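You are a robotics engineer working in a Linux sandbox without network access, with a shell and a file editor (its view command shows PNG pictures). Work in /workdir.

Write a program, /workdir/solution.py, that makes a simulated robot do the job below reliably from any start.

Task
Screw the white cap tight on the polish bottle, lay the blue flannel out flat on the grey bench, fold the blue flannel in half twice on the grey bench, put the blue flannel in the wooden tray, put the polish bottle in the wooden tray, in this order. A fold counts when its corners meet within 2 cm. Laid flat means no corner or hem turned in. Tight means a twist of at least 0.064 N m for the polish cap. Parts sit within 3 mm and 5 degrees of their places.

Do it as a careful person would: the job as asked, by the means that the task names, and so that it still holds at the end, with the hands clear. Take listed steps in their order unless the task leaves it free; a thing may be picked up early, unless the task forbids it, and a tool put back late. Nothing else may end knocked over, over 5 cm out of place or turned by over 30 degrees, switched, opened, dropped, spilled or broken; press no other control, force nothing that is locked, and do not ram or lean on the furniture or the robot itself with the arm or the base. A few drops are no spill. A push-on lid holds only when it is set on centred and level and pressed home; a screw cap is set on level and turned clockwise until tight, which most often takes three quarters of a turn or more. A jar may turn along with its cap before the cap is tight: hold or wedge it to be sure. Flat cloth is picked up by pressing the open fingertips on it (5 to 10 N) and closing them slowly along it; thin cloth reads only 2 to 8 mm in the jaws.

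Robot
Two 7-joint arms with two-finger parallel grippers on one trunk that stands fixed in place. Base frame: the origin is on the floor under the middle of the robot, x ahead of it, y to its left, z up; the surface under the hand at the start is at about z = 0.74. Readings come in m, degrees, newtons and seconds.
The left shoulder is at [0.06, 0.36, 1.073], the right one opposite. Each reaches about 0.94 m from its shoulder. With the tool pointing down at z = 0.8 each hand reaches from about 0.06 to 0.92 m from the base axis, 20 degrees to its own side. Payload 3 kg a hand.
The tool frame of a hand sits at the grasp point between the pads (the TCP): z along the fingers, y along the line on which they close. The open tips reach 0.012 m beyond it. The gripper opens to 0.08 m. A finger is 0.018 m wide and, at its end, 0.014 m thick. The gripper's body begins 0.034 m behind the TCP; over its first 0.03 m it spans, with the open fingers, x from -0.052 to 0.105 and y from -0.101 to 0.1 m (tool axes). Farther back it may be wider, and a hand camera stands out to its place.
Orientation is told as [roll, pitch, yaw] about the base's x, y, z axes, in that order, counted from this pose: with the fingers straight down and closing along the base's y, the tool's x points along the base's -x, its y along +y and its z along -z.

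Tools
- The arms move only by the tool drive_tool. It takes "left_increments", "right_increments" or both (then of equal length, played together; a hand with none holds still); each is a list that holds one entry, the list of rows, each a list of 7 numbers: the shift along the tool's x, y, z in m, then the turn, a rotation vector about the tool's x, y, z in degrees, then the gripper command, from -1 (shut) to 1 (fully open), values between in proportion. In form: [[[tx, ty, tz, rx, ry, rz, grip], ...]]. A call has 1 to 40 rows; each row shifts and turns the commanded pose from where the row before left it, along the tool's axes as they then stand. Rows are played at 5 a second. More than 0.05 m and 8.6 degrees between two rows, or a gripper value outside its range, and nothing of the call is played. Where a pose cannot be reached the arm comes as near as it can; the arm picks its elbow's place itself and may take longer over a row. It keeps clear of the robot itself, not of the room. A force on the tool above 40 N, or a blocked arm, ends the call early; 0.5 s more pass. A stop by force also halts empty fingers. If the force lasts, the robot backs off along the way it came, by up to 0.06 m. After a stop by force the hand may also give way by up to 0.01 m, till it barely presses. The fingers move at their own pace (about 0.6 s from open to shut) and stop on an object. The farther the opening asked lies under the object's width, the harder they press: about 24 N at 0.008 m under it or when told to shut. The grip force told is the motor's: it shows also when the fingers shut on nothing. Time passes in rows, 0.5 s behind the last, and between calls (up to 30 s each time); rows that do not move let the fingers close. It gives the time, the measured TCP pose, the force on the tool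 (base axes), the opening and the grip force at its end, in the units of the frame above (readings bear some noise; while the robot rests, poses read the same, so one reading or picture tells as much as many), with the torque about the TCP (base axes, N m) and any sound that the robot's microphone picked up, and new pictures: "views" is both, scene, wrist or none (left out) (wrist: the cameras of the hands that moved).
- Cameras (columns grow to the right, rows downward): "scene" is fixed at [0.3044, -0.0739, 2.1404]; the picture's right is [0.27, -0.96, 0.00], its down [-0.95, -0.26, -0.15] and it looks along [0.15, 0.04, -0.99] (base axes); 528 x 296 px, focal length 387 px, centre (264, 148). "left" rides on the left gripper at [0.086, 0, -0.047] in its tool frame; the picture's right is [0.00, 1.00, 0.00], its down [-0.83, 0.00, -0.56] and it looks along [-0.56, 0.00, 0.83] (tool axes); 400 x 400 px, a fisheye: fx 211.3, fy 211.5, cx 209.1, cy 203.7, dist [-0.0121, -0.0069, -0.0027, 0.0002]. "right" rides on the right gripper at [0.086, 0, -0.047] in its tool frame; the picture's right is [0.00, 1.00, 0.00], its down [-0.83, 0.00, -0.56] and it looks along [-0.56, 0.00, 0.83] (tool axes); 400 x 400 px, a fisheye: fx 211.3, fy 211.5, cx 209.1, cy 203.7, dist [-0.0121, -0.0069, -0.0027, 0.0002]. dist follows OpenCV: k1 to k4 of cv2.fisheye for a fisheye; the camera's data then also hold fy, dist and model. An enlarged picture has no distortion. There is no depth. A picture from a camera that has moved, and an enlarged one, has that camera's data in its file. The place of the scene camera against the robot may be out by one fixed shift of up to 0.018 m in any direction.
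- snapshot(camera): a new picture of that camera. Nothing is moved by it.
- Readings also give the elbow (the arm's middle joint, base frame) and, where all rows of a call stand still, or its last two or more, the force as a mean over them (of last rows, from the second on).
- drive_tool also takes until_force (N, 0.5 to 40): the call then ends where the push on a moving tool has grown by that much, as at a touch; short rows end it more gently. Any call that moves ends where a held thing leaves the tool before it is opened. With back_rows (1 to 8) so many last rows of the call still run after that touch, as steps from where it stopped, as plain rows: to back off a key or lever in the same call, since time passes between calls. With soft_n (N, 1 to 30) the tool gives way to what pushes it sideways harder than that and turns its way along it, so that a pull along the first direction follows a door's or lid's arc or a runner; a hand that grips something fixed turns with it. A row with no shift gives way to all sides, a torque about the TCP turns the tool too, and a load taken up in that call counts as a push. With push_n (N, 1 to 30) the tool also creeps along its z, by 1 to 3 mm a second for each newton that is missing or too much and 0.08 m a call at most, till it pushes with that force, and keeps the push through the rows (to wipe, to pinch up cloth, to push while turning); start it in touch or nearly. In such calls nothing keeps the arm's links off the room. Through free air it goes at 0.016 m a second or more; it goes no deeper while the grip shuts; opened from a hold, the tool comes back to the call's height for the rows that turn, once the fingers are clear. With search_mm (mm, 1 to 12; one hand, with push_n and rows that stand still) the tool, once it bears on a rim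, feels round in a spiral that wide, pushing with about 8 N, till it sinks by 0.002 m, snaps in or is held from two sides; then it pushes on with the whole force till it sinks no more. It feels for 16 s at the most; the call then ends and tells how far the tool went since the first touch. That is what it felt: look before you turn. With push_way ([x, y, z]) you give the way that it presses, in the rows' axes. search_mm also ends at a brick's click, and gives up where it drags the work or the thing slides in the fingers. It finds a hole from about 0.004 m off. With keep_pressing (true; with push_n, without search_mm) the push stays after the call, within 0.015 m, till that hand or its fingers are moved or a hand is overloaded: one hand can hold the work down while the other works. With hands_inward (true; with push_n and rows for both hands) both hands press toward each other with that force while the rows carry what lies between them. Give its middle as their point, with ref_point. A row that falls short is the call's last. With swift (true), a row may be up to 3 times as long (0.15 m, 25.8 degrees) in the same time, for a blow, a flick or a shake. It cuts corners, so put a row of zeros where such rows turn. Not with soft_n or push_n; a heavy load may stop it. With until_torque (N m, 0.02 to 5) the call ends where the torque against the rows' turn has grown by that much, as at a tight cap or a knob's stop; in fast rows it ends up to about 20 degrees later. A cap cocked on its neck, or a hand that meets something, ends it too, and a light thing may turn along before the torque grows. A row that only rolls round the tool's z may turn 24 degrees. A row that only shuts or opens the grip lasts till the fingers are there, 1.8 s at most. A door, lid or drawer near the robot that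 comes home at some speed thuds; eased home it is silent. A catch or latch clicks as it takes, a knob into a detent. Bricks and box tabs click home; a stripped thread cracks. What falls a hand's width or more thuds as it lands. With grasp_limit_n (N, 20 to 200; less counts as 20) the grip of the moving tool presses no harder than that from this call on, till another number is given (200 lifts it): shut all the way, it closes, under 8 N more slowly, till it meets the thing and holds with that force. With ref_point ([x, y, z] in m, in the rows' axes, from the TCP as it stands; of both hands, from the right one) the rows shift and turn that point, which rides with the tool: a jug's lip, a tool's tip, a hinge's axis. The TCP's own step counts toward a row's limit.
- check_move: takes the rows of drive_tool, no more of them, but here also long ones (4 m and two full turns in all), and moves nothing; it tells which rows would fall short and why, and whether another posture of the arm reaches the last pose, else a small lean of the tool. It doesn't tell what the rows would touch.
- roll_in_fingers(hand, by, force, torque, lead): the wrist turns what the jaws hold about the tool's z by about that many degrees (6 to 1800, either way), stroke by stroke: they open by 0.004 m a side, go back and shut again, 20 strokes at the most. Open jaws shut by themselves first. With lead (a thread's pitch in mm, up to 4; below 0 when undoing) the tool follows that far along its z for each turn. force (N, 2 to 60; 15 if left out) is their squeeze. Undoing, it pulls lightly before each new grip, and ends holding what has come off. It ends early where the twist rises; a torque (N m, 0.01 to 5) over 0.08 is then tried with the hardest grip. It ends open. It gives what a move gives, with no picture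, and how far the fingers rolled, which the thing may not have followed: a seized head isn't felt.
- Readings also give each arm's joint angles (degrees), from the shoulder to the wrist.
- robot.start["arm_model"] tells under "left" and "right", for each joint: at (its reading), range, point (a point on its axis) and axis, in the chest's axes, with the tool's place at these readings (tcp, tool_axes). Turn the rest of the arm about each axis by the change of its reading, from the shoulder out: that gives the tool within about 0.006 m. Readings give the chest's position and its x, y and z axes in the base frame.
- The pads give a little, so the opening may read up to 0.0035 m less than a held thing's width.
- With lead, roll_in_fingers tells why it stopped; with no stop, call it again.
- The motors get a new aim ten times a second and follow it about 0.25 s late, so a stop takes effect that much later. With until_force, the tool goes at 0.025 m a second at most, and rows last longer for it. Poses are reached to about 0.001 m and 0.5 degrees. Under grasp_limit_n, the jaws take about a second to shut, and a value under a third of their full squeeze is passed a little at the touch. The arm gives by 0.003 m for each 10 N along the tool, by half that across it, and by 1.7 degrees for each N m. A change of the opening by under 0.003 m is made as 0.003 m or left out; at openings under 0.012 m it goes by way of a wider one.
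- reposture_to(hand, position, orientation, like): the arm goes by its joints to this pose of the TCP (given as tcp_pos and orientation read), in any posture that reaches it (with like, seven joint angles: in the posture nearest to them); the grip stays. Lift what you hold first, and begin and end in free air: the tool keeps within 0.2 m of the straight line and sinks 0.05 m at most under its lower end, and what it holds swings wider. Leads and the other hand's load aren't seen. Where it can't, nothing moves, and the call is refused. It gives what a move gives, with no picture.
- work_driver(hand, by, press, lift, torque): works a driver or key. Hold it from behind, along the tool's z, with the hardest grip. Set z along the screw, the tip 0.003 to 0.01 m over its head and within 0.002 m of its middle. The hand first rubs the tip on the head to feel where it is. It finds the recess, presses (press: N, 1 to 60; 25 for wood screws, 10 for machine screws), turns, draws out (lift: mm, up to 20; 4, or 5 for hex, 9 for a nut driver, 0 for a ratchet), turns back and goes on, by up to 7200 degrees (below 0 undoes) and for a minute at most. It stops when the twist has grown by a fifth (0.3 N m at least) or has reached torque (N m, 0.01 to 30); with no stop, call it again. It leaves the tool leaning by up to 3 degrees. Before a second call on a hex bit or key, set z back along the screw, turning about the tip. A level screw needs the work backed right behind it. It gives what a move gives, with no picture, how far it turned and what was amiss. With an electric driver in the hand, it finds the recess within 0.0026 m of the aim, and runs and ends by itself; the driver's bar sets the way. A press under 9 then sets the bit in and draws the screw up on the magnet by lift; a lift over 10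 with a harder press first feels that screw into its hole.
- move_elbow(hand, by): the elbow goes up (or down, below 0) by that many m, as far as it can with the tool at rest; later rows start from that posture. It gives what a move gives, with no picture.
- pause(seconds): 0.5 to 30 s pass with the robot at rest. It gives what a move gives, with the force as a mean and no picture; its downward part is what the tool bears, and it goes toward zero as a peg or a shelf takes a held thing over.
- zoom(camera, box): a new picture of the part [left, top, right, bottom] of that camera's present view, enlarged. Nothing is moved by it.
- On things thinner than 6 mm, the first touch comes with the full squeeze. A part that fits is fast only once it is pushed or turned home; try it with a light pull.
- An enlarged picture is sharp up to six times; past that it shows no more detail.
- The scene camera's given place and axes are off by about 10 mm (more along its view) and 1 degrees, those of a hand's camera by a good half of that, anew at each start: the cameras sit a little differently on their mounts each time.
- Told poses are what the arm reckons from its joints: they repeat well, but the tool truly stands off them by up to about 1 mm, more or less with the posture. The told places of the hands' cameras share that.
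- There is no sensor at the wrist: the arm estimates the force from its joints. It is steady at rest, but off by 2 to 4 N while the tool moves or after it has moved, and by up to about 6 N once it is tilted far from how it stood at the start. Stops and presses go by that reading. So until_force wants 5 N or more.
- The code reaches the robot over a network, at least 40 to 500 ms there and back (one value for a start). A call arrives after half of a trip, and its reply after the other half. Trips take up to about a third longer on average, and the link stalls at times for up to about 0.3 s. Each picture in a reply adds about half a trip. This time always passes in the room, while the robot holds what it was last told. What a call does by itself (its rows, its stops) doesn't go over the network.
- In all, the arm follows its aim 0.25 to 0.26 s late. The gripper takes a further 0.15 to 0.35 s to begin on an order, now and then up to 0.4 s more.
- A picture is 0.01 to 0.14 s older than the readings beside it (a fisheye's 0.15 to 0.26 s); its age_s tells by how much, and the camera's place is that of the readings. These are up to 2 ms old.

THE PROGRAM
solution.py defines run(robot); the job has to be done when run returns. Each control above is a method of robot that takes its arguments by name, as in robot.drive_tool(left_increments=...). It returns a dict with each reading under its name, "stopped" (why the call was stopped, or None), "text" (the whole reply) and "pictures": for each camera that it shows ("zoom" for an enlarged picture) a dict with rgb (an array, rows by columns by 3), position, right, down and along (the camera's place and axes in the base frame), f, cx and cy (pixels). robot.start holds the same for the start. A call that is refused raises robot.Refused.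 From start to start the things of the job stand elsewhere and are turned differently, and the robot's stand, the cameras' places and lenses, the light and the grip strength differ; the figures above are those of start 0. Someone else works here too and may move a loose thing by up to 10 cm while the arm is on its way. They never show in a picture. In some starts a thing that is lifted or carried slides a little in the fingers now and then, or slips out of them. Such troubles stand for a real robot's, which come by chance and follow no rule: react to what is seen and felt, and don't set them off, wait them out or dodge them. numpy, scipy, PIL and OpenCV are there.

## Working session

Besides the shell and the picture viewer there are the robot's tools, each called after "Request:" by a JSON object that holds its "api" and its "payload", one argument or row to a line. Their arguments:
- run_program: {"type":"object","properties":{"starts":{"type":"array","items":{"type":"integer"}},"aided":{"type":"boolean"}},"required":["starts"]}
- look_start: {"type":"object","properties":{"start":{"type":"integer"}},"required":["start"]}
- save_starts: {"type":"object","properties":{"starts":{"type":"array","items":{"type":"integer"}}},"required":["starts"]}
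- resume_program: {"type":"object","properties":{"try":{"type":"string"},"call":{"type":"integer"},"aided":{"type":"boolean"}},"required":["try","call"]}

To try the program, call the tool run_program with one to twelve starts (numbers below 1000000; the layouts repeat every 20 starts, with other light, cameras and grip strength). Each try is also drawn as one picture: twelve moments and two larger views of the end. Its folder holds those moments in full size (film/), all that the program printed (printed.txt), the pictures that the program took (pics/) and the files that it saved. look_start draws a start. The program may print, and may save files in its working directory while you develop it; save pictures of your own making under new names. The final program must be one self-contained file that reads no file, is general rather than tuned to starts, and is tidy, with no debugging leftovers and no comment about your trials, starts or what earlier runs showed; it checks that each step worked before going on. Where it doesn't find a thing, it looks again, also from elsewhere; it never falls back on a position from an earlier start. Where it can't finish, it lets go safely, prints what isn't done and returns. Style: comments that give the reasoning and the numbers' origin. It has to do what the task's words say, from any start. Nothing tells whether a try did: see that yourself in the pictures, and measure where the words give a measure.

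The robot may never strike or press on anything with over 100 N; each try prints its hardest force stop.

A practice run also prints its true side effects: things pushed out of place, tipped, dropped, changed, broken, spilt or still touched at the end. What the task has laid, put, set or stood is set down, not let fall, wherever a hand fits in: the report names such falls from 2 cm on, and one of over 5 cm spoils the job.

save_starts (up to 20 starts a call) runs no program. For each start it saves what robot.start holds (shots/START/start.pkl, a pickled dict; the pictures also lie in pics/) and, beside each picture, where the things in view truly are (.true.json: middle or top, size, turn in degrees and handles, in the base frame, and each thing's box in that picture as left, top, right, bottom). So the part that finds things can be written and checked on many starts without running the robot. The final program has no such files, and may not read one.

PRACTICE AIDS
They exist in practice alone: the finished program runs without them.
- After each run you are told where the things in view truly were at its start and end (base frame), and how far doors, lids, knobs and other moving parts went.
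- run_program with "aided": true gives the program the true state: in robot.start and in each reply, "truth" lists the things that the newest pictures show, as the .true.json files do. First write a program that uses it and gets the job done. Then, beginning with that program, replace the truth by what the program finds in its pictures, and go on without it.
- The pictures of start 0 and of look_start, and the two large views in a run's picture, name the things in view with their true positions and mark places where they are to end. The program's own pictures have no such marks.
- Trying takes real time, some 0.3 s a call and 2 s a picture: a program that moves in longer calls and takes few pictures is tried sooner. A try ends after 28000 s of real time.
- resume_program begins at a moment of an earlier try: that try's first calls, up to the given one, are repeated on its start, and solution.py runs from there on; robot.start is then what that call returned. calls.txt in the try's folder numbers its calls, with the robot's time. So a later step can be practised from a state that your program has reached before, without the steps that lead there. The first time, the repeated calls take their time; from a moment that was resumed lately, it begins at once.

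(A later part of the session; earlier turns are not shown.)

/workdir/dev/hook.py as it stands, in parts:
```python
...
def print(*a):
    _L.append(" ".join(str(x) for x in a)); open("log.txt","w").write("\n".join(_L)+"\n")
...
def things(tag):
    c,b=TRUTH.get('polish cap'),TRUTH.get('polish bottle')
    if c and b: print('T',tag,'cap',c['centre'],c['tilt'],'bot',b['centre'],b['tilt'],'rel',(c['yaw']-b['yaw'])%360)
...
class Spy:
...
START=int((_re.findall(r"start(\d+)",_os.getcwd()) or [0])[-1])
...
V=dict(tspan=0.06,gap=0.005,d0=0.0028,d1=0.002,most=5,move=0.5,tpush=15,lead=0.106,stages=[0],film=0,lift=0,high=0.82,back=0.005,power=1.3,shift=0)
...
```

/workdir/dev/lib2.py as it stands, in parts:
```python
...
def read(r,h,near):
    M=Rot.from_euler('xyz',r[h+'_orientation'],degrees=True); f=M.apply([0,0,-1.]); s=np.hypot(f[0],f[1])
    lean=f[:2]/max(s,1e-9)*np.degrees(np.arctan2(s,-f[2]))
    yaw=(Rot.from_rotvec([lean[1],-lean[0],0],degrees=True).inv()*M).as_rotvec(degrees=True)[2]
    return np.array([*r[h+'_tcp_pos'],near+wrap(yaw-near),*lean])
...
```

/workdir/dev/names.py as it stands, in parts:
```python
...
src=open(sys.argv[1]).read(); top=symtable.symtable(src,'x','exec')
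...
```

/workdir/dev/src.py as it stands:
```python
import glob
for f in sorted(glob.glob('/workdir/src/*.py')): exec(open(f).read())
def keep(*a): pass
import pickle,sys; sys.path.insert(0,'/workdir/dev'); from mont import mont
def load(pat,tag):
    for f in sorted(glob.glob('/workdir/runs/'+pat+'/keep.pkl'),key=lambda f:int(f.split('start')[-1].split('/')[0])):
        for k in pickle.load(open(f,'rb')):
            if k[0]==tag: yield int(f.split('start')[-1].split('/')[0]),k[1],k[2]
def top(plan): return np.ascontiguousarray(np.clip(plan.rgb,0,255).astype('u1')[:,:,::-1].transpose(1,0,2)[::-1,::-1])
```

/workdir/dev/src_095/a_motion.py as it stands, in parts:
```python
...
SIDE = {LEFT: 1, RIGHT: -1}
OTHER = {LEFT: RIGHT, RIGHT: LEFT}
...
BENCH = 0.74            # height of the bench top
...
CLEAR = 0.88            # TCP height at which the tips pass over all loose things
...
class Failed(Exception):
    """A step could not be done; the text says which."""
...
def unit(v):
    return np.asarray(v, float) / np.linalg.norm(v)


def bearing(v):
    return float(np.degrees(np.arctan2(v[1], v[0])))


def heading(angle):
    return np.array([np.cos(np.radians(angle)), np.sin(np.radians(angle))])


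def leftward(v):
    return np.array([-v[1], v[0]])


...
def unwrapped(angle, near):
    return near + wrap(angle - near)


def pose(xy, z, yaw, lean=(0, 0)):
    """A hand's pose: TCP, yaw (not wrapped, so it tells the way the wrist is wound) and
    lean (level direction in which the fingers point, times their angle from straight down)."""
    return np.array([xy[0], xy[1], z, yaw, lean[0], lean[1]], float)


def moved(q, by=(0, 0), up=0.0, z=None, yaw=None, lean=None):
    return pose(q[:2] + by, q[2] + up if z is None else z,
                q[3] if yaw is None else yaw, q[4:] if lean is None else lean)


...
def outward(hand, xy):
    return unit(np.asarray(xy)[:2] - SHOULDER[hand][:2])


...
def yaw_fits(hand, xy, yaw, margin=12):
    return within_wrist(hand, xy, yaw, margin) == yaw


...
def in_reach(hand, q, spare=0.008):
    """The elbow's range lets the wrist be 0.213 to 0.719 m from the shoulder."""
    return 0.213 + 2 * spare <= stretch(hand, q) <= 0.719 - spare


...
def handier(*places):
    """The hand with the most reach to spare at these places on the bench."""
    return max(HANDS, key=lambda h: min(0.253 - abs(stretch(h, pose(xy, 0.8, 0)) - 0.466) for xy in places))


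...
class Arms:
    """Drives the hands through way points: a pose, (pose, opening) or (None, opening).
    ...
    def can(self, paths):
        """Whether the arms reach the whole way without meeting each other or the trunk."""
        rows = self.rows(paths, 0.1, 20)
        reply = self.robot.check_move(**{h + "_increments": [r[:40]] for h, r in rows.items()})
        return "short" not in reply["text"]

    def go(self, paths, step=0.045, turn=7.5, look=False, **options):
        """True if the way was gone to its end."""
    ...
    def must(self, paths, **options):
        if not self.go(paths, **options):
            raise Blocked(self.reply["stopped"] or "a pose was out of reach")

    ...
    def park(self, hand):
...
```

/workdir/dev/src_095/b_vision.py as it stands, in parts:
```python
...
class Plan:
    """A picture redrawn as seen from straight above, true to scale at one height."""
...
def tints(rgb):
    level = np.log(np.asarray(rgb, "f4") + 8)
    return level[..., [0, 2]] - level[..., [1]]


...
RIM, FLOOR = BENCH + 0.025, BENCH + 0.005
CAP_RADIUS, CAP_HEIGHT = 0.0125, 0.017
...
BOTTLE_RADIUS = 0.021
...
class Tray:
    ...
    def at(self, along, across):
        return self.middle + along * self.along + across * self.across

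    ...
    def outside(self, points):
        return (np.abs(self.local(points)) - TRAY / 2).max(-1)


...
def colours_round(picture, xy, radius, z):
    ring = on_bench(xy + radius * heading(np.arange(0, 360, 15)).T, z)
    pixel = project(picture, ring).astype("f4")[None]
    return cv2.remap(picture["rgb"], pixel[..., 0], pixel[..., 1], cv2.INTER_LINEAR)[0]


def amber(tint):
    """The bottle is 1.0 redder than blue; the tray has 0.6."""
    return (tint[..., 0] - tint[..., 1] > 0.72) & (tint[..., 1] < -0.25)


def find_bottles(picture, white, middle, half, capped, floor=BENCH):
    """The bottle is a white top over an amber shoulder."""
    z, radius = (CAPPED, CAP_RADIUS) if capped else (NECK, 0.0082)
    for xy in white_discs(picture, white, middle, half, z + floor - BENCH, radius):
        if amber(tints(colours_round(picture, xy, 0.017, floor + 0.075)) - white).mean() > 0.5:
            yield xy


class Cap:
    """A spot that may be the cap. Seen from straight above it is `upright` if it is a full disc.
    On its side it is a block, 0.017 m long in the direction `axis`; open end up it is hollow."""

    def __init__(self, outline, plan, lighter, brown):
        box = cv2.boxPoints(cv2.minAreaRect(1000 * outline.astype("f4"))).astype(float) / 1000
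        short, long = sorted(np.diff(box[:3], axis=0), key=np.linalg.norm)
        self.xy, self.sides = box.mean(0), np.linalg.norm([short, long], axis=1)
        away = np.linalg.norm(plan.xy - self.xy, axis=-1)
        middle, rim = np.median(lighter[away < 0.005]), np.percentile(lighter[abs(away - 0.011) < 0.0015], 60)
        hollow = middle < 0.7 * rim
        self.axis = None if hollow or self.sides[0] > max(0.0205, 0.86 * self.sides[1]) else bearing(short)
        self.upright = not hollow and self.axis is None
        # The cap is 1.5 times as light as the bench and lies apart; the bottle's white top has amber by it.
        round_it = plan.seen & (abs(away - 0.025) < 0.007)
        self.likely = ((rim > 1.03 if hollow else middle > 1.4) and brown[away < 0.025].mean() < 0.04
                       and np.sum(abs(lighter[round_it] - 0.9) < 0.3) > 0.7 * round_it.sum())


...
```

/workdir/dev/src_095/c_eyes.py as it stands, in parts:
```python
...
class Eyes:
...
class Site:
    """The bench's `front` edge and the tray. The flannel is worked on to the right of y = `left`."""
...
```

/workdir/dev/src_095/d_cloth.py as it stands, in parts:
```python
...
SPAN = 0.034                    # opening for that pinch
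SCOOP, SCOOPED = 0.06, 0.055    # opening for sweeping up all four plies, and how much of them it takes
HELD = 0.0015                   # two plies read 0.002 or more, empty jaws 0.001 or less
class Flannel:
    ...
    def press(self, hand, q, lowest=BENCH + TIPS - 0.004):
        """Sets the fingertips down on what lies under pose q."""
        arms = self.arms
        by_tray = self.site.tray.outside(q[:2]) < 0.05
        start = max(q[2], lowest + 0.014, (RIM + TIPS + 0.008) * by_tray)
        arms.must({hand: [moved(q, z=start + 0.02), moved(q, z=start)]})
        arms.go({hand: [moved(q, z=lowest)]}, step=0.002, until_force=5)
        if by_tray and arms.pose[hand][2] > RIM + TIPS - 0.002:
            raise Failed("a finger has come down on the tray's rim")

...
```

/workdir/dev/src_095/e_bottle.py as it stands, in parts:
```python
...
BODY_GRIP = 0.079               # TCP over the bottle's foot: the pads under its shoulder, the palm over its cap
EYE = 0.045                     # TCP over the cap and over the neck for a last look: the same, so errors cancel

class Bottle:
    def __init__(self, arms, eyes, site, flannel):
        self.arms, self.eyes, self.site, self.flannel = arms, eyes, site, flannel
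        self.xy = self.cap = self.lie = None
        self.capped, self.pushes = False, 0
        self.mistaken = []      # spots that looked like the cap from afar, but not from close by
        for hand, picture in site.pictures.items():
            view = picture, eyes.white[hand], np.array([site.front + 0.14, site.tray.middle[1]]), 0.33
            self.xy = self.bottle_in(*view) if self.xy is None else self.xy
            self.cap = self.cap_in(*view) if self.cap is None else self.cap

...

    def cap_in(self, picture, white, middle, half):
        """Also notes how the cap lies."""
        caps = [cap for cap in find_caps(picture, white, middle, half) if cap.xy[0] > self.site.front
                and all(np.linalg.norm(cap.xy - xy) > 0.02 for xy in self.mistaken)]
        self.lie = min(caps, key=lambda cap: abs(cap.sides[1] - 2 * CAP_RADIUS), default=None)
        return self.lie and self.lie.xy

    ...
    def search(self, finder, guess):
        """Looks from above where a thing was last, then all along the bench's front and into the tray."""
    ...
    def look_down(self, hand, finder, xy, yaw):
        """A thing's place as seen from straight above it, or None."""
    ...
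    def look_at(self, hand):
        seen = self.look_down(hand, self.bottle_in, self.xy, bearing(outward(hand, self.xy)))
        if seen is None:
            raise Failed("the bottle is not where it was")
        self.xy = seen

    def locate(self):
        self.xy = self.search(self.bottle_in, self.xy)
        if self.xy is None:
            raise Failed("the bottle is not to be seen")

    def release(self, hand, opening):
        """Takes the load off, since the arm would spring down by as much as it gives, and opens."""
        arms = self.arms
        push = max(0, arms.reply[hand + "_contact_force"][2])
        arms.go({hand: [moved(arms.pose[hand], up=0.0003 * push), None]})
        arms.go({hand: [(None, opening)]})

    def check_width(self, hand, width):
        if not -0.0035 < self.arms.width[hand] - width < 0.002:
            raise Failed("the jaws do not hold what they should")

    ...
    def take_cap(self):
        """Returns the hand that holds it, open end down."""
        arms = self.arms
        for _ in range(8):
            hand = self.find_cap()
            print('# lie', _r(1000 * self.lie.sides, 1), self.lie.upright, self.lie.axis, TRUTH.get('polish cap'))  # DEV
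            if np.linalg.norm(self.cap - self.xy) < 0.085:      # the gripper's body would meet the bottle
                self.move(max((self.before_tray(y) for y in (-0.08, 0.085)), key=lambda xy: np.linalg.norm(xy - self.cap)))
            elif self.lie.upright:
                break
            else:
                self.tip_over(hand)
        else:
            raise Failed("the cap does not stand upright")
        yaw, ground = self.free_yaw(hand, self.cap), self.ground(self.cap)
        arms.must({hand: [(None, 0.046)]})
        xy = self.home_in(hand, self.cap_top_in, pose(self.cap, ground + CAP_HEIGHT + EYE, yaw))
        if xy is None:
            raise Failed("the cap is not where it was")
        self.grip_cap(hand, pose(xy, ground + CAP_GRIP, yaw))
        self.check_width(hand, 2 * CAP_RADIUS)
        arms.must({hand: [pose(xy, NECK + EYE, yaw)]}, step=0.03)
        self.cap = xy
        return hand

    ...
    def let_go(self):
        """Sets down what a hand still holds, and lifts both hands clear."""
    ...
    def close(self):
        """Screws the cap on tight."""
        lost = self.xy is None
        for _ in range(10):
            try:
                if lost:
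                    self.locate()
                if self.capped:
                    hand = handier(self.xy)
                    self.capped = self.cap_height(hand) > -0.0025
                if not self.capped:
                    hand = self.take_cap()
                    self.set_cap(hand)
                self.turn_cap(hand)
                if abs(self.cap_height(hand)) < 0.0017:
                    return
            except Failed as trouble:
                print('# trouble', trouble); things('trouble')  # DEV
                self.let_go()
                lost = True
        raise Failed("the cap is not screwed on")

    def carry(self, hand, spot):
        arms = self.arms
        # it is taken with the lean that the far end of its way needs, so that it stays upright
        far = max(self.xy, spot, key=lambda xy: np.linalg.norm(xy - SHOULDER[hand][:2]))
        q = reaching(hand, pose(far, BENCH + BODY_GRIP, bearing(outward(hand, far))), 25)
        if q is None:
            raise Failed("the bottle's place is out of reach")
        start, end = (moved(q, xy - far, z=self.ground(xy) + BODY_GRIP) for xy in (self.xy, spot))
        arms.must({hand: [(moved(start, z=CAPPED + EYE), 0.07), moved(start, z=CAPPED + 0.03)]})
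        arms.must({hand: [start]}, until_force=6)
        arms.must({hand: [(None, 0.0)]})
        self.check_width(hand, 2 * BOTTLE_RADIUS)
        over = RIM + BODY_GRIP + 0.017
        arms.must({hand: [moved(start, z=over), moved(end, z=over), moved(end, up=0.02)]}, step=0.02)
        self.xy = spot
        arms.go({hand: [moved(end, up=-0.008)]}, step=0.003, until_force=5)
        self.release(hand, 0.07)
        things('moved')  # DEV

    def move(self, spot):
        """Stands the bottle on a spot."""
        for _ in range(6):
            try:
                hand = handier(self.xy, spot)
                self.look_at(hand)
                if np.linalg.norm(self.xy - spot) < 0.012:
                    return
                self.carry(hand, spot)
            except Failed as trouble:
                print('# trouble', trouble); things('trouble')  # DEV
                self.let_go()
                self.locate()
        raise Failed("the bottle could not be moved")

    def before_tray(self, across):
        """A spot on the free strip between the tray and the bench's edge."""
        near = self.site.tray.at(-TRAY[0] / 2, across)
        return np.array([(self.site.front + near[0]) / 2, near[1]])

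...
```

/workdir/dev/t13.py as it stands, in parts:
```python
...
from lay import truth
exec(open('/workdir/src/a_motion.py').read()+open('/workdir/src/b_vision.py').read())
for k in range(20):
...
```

```bash
cd /workdir; python3 - <<'E'
import re
def sub(f,a,b):
    s=open(f).read(); assert s.count(a)==1,(f,a,s.count(a)); open(f,'w').write(s.replace(a,b))
sub('src/b_vision.py','''        if amber(tints(colours_round(picture, xy, 0.017, floor + 0.075)) - white).mean() > 0.5:
''','''        shoulder = [colours_round(picture, xy, r, floor + 0.075) for r in (0.015, 0.0165, 0.018, 0.0195)]
        if amber(tints(shoulder) - white).any(0).mean() > 0.52:
''')
sub('src/e_bottle.py','''        if not -0.0035 < self.arms.width[hand] - width < 0.002:''','''        if not 0.86 < self.arms.width[hand] / width < 1.06:''')
sub('src/e_bottle.py','for y in (-0.08, 0.085))','for y in (-0.09, 0.11))')
sub('src/e_bottle.py','''        arms = self.arms
        for hand in HANDS:
            if arms.opening[hand] < 0.002 and arms.width[hand] > 0.01:''','''        arms = self.arms
        arms.go({h: [None] * 2 for h in HANDS})     # jaws that have lost their hold take a moment to shut
        for hand in HANDS:
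            if arms.opening[hand] < 0.002 and arms.width[hand] > 0.01:''')
sub('src/e_bottle.py','moved(end, up=0.02)]}, step=0.02)','moved(end, up=0.02)]}, step=0.01)')
sub('src/d_cloth.py','SCOOP, SCOOPED = 0.06, 0.055 ','SCOOP, SCOOPED = 0.046, 0.041')
E
grep -n "SCOOP," src/d_cloth.py | head -2; grep -n "trouble\|FAILED\|T " runs/095_start1051/log.txt | tail -30; python3 - <<'E'
exec(open('/workdir/dev/src.py').read())
ims=[]
for s,(pic,white,xy,found),T in list(load('095_start1051','search'))[-7:]:
    p=Plan([pic],xy,0.2,BENCH+0.025,0.001); ims.append(top(p)); b=T['polish bottle']; print(xy,found,b['centre'],b['tilt'],b.get('yaw'),T['polish cap']['centre'])
cv2.imwrite('/workdir/dev/m.png',np.hstack(ims[:4]))
E
```

```text
8:SCOOP, SCOOPED = 0.046, 0.041   # opening for sweeping up all four plies, and how much of them it takes
595:        arms.must({hand: [(moved(arms.pose[hand], z=max(arms.pose[hand][2], 0.93)), SCOOP), at(SCOOP, 0.93), at(SCOOP, 0.82)]},
23:T set cap [0.544, -0.062, 0.844] 0 bot [0.544, -0.062, 0.792] 0 rel 10.0
25:T turned cap [0.545, -0.063, 0.843] 0 bot [0.545, -0.063, 0.792] 0 rel 251.0
32:T turned cap [0.545, -0.064, 0.841] 1 bot [0.546, -0.064, 0.792] 1 rel 326.0
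39:T turned cap [0.547, -0.066, 0.84] 0 bot [0.547, -0.066, 0.792] 0 rel 202.0
46:T turned cap [0.55, -0.071, 0.84] 0 bot [0.55, -0.071, 0.792] 0 rel 190.0
53:T turned cap [0.551, -0.072, 0.84] 0 bot [0.551, -0.072, 0.792] 0 rel 190.0
66:# trouble stopped in row 5 (left hand): the held thing left the tool; the commanded pose is now the measured one
67:T trouble cap [0.555, -0.079, 0.84] 0 bot [0.555, -0.079, 0.792] 0 rel 190.0
83:T moved cap [0.501, 0.163, 0.84] 0 bot [0.501, 0.163, 0.792] 0 rel 190.0
401:# trouble stopped in row 5 (left hand): the held thing left the tool; the commanded pose is now the measured one
402:T trouble cap [0.517, 0.163, 0.842] 3 bot [0.515, 0.163, 0.794] 3 rel 190.0
413:# trouble stopped in row 6 (left hand): the held thing left the tool; the commanded pose is now the measured one
414:T trouble cap [0.605, 0.174, 0.794] 70 bot [0.56, 0.169, 0.777] 70 rel 187.0
429:FAILED the bottle is not to be seen
[0.51251714 0.16329317] None [0.541, 0.168, 0.769] 80 100.0 [0.588, 0.17, 0.777]
[0.528      0.10653492] None [0.541, 0.168, 0.769] 80 100.0 [0.588, 0.17, 0.777]
[0.528      0.30653492] None [0.541, 0.168, 0.769] 80 100.0 [0.588, 0.17, 0.777]
[ 0.528      -0.09346508] None [0.541, 0.168, 0.769] 80 100.0 [0.588, 0.17, 0.777]
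[0.768      0.10653492] None [0.541, 0.168, 0.769] 80 100.0 [0.588, 0.17, 0.777]
[ 0.768      -0.19346508] None [0.541, 0.168, 0.769] 80 100.0 [0.588, 0.17, 0.777]
[ 0.528      -0.29346508] None [0.541, 0.168, 0.769] 80 100.0 [0.588, 0.17, 0.777]
```

View /workdir/dev/m.png

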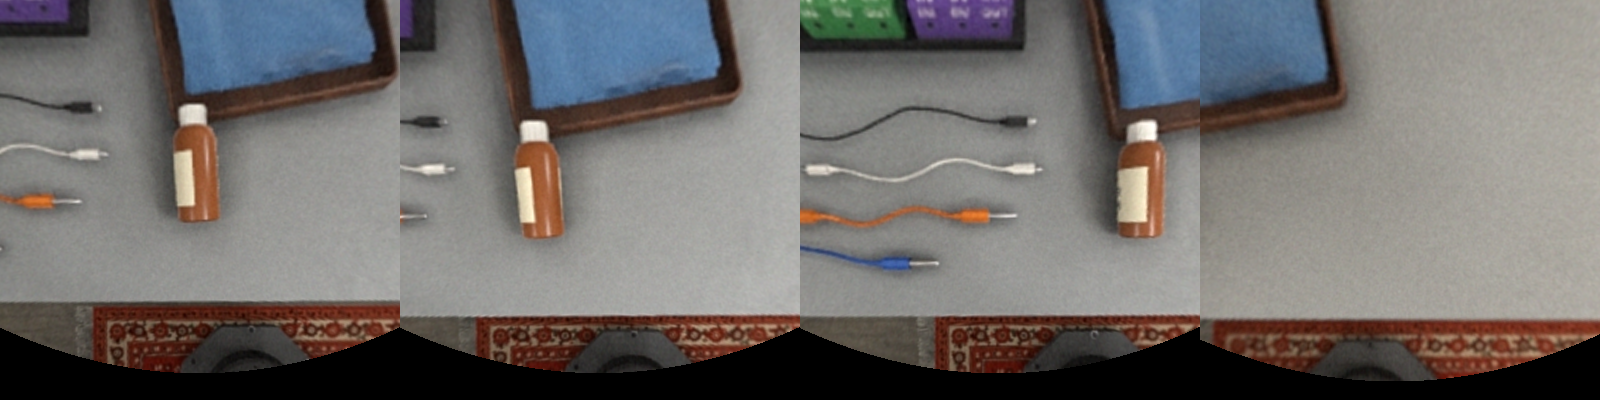

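```bash
cd /workdir; python3 - <<'E'
def sub(f,a,b):
    s=open(f).read(); assert s.count(a)==1,(f,a,s.count(a)); open(f,'w').write(s.replace(a,b))
sub('src/b_vision.py','''class Cap:
''','''def find_fallen(picture, white, middle, half):
    """The middle of a capped bottle that lies on its side and the way to its cap, or None. It is
    amber at the foot and at the shoulder, whichever way the label between them faces."""
    plan = Plan([picture], middle, max(half, 0.12), RIM, 0.002)
    tint, blue = plan.tint(white), plan.rgb[..., 2]
    ambers = plan.seen & amber(tint)
    whites = (np.abs(tint).max(2) < 0.15) & (blue > 1.15 * np.median(blue[plan.seen]))
    offsets = np.stack(np.meshgrid(*[plan.grain * np.arange(-35, 36)] * 2), -1)

    def share(mask, way, start, end, radius):
        band = (abs(offsets @ way - (start + end) / 2) < (end - start) / 2) & (abs(offsets @ leftward(way)) < radius)
        return cv2.filter2D(mask.astype("f4"), -1, band / band.sum(), borderType=cv2.BORDER_CONSTANT)

    ways = heading(np.arange(0, 360, 5)).T
    fit = np.array([share(ambers, way, -0.054, -0.042, BOTTLE_RADIUS) * share(ambers, way, 0.014, 0.03, BOTTLE_RADIUS)
                    * share(whites, way, 0.037, 0.054, CAP_RADIUS) for way in ways])
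    print('# fallen', fit.max())  # DEV
    if fit.max() < 0.35:
        return None
    turns, rows, columns = np.nonzero(fit > 0.9 * fit.max())
    return plan.xy[rows, columns].mean(0), unit(ways[turns].mean(0))


class Cap:
''')
E
python3 - <<'E'
exec(open('/workdir/dev/src.py').read())
import time
for s,(pic,white,xy,found),T in list(load('095_start1051','search'))[-7:]:
    t=time.time(); r=find_fallen(pic,white,xy,0.2); b=T['polish bottle']; print(r,b['centre'],T['polish cap']['centre'],time.time()-t)
import builtins
n=0
for s,k,T in list(load('095_start10*','down')):
    pic,white,xy=k[:3]
    if n%4==0:
        r=find_fallen(pic,white,xy,0.075)
    n+=1
E
```

```text
# fallen 0.41870287
(array([0.55201714, 0.16629317]), array([0.9961947 , 0.08715574])) [0.541, 0.168, 0.769] [0.588, 0.17, 0.777] 0.58457350730896
# fallen 0.39427495
(array([0.55033333, 0.16786825]), array([0.99482279, 0.10162487])) [0.541, 0.168, 0.769] [0.588, 0.17, 0.777] 0.5483741760253906
# fallen 0.28675598
None [0.541, 0.168, 0.769] [0.588, 0.17, 0.777] 0.5298559665679932
# fallen 0.02974696
None [0.541, 0.168, 0.769] [0.588, 0.17, 0.777] 0.545647382736206
# fallen 0.0011152279
None [0.541, 0.168, 0.769] [0.588, 0.17, 0.777] 0.5165903568267822
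# fallen -0.0
None [0.541, 0.168, 0.769] [0.588, 0.17, 0.777] 0.5239803791046143
# fallen 0.12631835
None [0.541, 0.168, 0.769] [0.588, 0.17, 0.777] 0.5602033138275146
# fallen 0.016303645
# fallen 0.01095111
# fallen 0.037469793
# fallen 1.2747155e-16
# fallen 0.020197533
# fallen 0.12556112
# fallen 0.3117914
# fallen 0.26859355
# fallen 0.2591243
# fallen 0.23876925
# fallen 0.23262893
# fallen 0.23469195
# fallen 0.22967781
# fallen 0.23100597
# fallen 0.23464778
# fallen 0.08448044
# fallen 0.21062836
# fallen 0.0024384584
# fallen 0.012444821
# fallen 0.0
# fallen 0.023494143
# fallen 0.0934066
# fallen 1.0407911e-17
# fallen 1.9915822e-17
# fallen 0.03469452
# fallen 9.663842e-18
# fallen 6.553737e-18
```

```bash
cd /workdir; python3 - <<'E'
exec(open('/workdir/dev/src.py').read())
def masks(picture,white,middle):
    plan = Plan([picture], middle, 0.12, RIM, 0.001)
    tint, blue = plan.tint(white), plan.rgb[..., 2]
    ambers = plan.seen & amber(tint)
    whites = (np.abs(tint).max(2) < 0.15) & (blue > 1.15 * np.median(blue[plan.seen]))
    a=top(plan); plan.rgb=np.dstack([ambers*255,whites*255,whites*255]).astype('f4'); return np.vstack([a,top(plan)])
ims=[]
for s,(pic,white,xy,found),T in list(load('095_start1051','search'))[-7:-4]: ims.append(masks(pic,white,(0.54,0.168)))
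L=list(load('095_start10*','down'))[::4]
for s,k,T in [L[6],L[7],L[9],L[16]]: ims.append(masks(*k[:3]))
cv2.imwrite('/workdir/dev/m.png',np.hstack(ims))
E
```

```text
(no output)
```

View /workdir/dev/m.png

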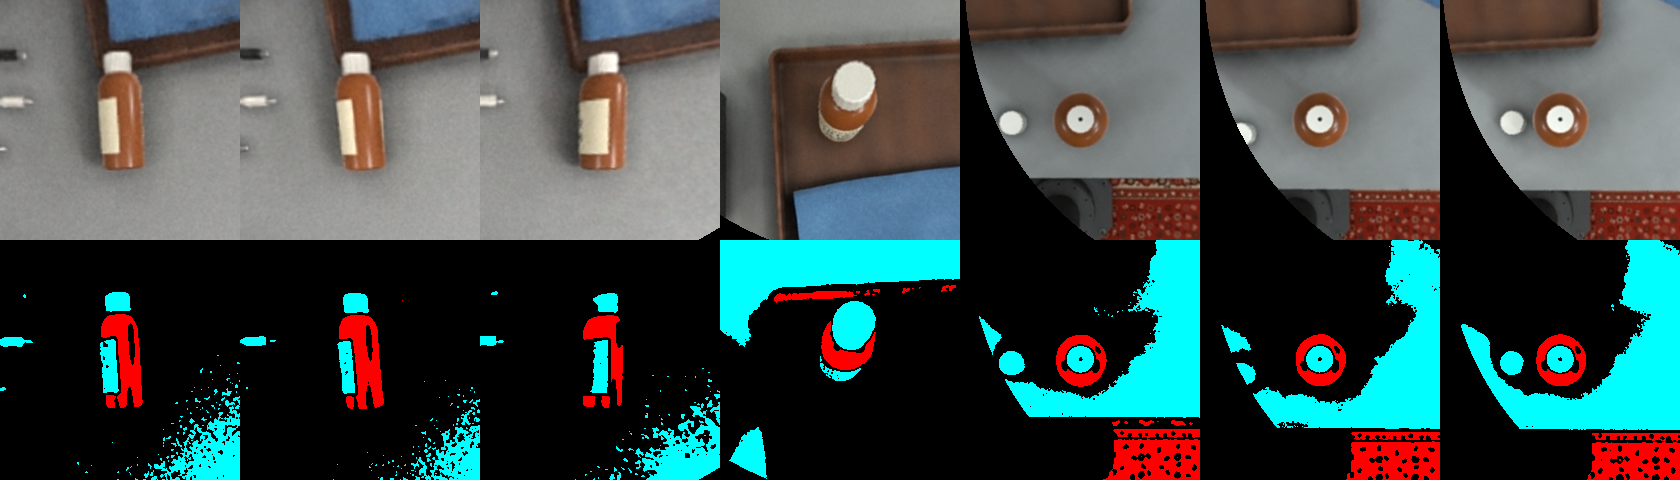

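```bash
cd /workdir; python3 - <<'E'
def sub(f,a,b):
    s=open(f).read(); assert s.count(a)==1,(f,a,s.count(a)); open(f,'w').write(s.replace(a,b))
sub('src/b_vision.py','max(half, 0.12), RIM, 0.002)','max(half, 0.12), BENCH + 0.035, 0.002)')
sub('src/b_vision.py','(blue > 1.15 * np.median(blue[plan.seen]))','(blue > 1.25 * np.median(blue[plan.seen]))')
sub('src/b_vision.py','if fit.max() < 0.35:','if fit.max() < 0.25:')
sub('src/e_bottle.py','''EYE = 0.045 ''','''SIDE_GRIP = 0.072               # the same for a fallen bottle: a level hand clears the tray's rim by 0.008 m
EYE = 0.045 ''')
sub('src/e_bottle.py','self.xy = self.cap = self.lie = None','self.xy = self.cap = self.lie = self.way = None')
sub('src/e_bottle.py','''    def cap_in(self, picture''','''    def fallen_in(self, picture, white, middle, half):
        """Also notes the way to its cap."""
        xy, self.way = find_fallen(picture, white, middle, half) or (None, None)
        return xy if xy is not None and xy[0] > self.site.front else None

    def cap_in(self, picture''')
sub('src/e_bottle.py','''        self.xy = self.search(self.bottle_in, self.xy)
        if self.xy is None:
            raise Failed("the bottle is not to be seen")
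''','''        """True if the bottle is seen standing."""
        xy = self.search(self.bottle_in, self.xy)
        self.xy = self.xy if xy is None else xy
        return xy is not None
''')
sub('src/e_bottle.py','''                if lost:
                    self.locate()
''','''                if lost and not self.locate():
                    break
''')
sub('src/e_bottle.py','''    def move(self, spot):
        """Stands the bottle on a spot."""
        for _ in range(6):
            try:
                hand''','''    def stand_up(self, spot):
        """Takes a fallen bottle by its side and stands it on the spot, with the hand 75 degrees from
        upright. The hand makes up the other 15 as it takes it, and 12 more or less if an end lies on the rim."""
        arms, tray = self.arms, self.site.tray
        xy = self.search(self.fallen_in, self.xy)
        if xy is not None:
            xy = self.look_down(handier(xy), self.fallen_in, xy, 0)
        if xy is None:
            raise Failed("the bottle is not to be seen")
        way, self.xy = self.way, xy
        foot, middle, top = tray.outside(xy + np.outer([-0.054, 0, 0.054], way)) < 0
        lean = (12 * (int(top != middle) - int(foot != middle)) - 15) * way
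        ground, xy = self.ground(xy) + 0.008 * (top != foot), xy + (SIDE_GRIP - 0.054) * way
        for spot in (spot, tray.at(0.09, 0)):
            for hand in sorted(HANDS, key=lambda h: h != handier(xy, spot)):
                # the camera points to the cap, so that it ends on top
                yaw = unwrapped(bearing(-way), bearing(outward(hand, xy)) - 45 * SIDE[hand])
                start, out = pose(xy, ground + BOTTLE_RADIUS, yaw, lean), outward(hand, spot)
                end = pose(spot, self.ground(spot) + SIDE_GRIP, bearing(out) - 180 * SIDE[hand], 75 * out)
                turn = [moved(start, z=CLEAR), moved(end, z=CLEAR, lean=15 * out), moved(end, z=CLEAR), moved(end, up=0.02)]
                if yaw_fits(hand, xy, yaw) and in_reach(hand, start) and in_reach(hand, end):
                    arms.park(OTHER[hand])
                    arms.must({hand: [(moved(arms.pose[hand], z=max(CLEAR, arms.pose[hand][2])), 0.07), turn[0]]}, turn=8.4)
                    if arms.can({hand: [start] + turn + [end]}):
                        arms.must({hand: [moved(start, up=0.04)]})
                        arms.must({hand: [start]}, until_force=6)
                        arms.must({hand: [(None, 0.0)]})
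                        self.check_width(hand, 2 * BOTTLE_RADIUS)
                        arms.must({hand: turn}, step=0.015)
                        self.set_down(hand, end)
                        arms.must({hand: [moved(end, z=CLEAR + 0.03), moved(end, z=CLEAR + 0.05, lean=(0, 0))]})
                        return
        raise Failed("the fallen bottle is out of reach")

    def move(self, spot):
        """Stands the bottle on a spot."""
        lost = False
        for _ in range(8):
            try:
                if lost and not self.locate():
                    self.stand_up(spot)
                lost, hand''')
sub('src/e_bottle.py','''lost, hand = handier(self.xy, spot)''','''lost, hand = False, handier(self.xy, spot)''')
sub('src/e_bottle.py','''                self.let_go()
                self.locate()
        raise Failed("the bottle could not be moved")''','''                self.let_go()
                lost = True
        raise Failed("the bottle could not be moved")''')
sub('src/e_bottle.py','''        self.xy = spot
        arms.go({hand: [moved(end, up=-0.008)]}, step=0.003, until_force=5)
        self.release(hand, 0.07)
        things('moved')  # DEV
''','''        self.set_down(hand, end)
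''')
sub('src/e_bottle.py','''    def carry(self, hand, spot):''','''    def set_down(self, hand, q):
        """The bottle may have slid in the jaws, so its foot is felt for."""
        self.xy = q[:2]
        self.arms.go({hand: [moved(q, up=-0.008)]}, step=0.003, until_force=5)
        things('down')  # DEV
        self.release(hand, 0.07)
        things('moved')  # DEV

    def carry(self, hand, spot):''')
E
python3 - <<'E'
exec(open('/workdir/dev/src.py').read())
import time
for s,(pic,white,xy,found),T in list(load('095_start1051','search'))[-7:]:
    t=time.time(); r=find_fallen(pic,white,xy,0.2); b=T['polish bottle']; print(r,b['centre'],T['polish cap']['centre'],time.time()-t)
for s,k,T in list(load('095_start10*','down'))[::4]:
    pic,white,xy=k[:3]
    r=find_fallen(pic,white,xy,0.075)
E
cat > dev/exp.py <<'E'
V.update(limit=14*60)
def run(robot):
    robot=Spy(robot); arms=Arms(robot); eyes=Eyes(arms)
    try:
        site=Site(eyes); flannel=Flannel(arms,eyes,site); B=Bottle(arms,eyes,site,flannel)
        B.close()
        tray=site.tray; k=START%12
        if k%2: B.move(tray.at(-0.03,0.0)); ang=bearing(tray.along)+[0,90,180,-90,45,-135][k//2]
        else:
            B.move(B.before_tray(0.03)); ang=bearing(tray.along)+[0,80,-80,25,-40,0][k//2]
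        way=heading(ang); hand=handier(B.xy)
        B.look_at(hand)
        q=pose(B.xy-0.045*way,0.845,bearing(outward(hand,B.xy)))
        arms.must({hand:[(moved(q,z=0.9),0.0),q]})
        arms.go({hand:[moved(q,0.075*way),moved(q,0.075*way,z=0.93),None,None,None,None]},step=0.008)
        things('knocked')
        B.move(tray.at(0.06,0.05) if k%4<2 else B.before_tray(0.085))
        things('end')
    except Failed as e: print('FAILED',e)
    except SystemExit: print('FAILED time limit')
E
sh dev/mk.sh
```

```text
# fallen 0.34795648
(array([0.54751714, 0.16679317]), array([0.99785824, 0.0654135 ])) [0.541, 0.168, 0.769] [0.588, 0.17, 0.777] 0.6426467895507812
# fallen 0.36891222
(array([0.547     , 0.16553492]), array([0.99405747, 0.10885655])) [0.541, 0.168, 0.769] [0.588, 0.17, 0.777] 0.6187870502471924
# fallen 0.2684524
(array([0.547     , 0.16853492]), array([1., 0.])) [0.541, 0.168, 0.769] [0.588, 0.17, 0.777] 0.6263959407806396
# fallen 0.0
None [0.541, 0.168, 0.769] [0.588, 0.17, 0.777] 0.6141648292541504
# fallen 2.1127595e-19
None [0.541, 0.168, 0.769] [0.588, 0.17, 0.777] 0.7538516521453857
# fallen -0.0
None [0.541, 0.168, 0.769] [0.588, 0.17, 0.777] 0.5743668079376221
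# fallen 0.0
None [0.541, 0.168, 0.769] [0.588, 0.17, 0.777] 0.5843303203582764
# fallen 3.3306324e-18
# fallen 0.0127900895
# fallen 0.027478715
# fallen 2.0763621e-17
# fallen 0.030202998
# fallen 0.1264271
# fallen 0.28205845
# fallen 0.25100312
# fallen 0.23691365
# fallen 0.20437536
# fallen 0.24590771
# fallen 0.1973559
# fallen 0.21730924
# fallen 0.21932307
# fallen 0.21536571
# fallen 0.13500974
# fallen 0.22028606
# fallen 0.002824341
# fallen 0.013324686
# fallen -0.0
# fallen 0.003984305
# fallen 0.0924204
# fallen 9.155902e-18
# fallen 1.3528953e-17
# fallen 0.033812344
# fallen 6.3229248e-18
# fallen 5.8685007e-18
```

```bash
cd /workdir; python3 - <<'E'
def sub(f,a,b):
    s=open(f).read(); assert s.count(a)==1,(f,a,s.count(a)); open(f,'w').write(s.replace(a,b))
sub('src/b_vision.py','def find_fallen(picture, white, middle, half):','def find_fallen(picture, white, middle, half, front):')
sub('src/b_vision.py','    ambers = plan.seen & amber(tint)\n','    ambers = plan.seen & amber(tint) & (plan.xy[..., 0] > front)     # the rug has that colour too\n')
sub('src/b_vision.py','if fit.max() < 0.25:','if fit.max() < 0.18:')
sub('src/e_bottle.py','''find_fallen(picture, white, middle, half) or (None, None)
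        return xy if xy is not None and xy[0] > self.site.front else None''','''find_fallen(picture, white, middle, half, self.site.front) or (None, None)
        return xy''')
E
python3 - <<'E'
exec(open('/workdir/dev/src.py').read())
import re
def front(s): return float(re.search(r"site (\S+)",open('/workdir/runs/095_start%d/log.txt'%s).read()).group(1))
for s,(pic,white,xy,found),T in list(load('095_start1051','search'))[-7:-4]:
    r=find_fallen(pic,white,xy,0.2,front(s))
for s,k,T in list(load('095_start10*','down'))[::4]:
    pic,white,xy=k[:3]
    r=find_fallen(pic,white,xy,0.075,front(s))
E
sh dev/mk.sh
```

```text
# fallen 0.34795648
# fallen 0.36891222
# fallen 0.2684524
# fallen 3.0929847e-19
# fallen 0.010232071
# fallen 0.027478715
# fallen 2.0763621e-17
# fallen 0.030202998
# fallen 0.0016613903
# fallen 0.28205845
# fallen 0.01826983
# fallen 0.065803334
# fallen 0.057251066
# fallen 0.076430775
# fallen 0.058630608
# fallen 0.07133954
# fallen 0.07776839
# fallen 0.068923086
# fallen 0.03880765
# fallen 0.09227614
# fallen 0.0017071057
# fallen 0.0013149246
# fallen -0.0
# fallen 0.003984305
# fallen 7.052348e-18
# fallen 9.155902e-18
# fallen 1.4046577e-17
# fallen 0.004285023
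# fallen 6.3229248e-18
# fallen 5.8685007e-18
```

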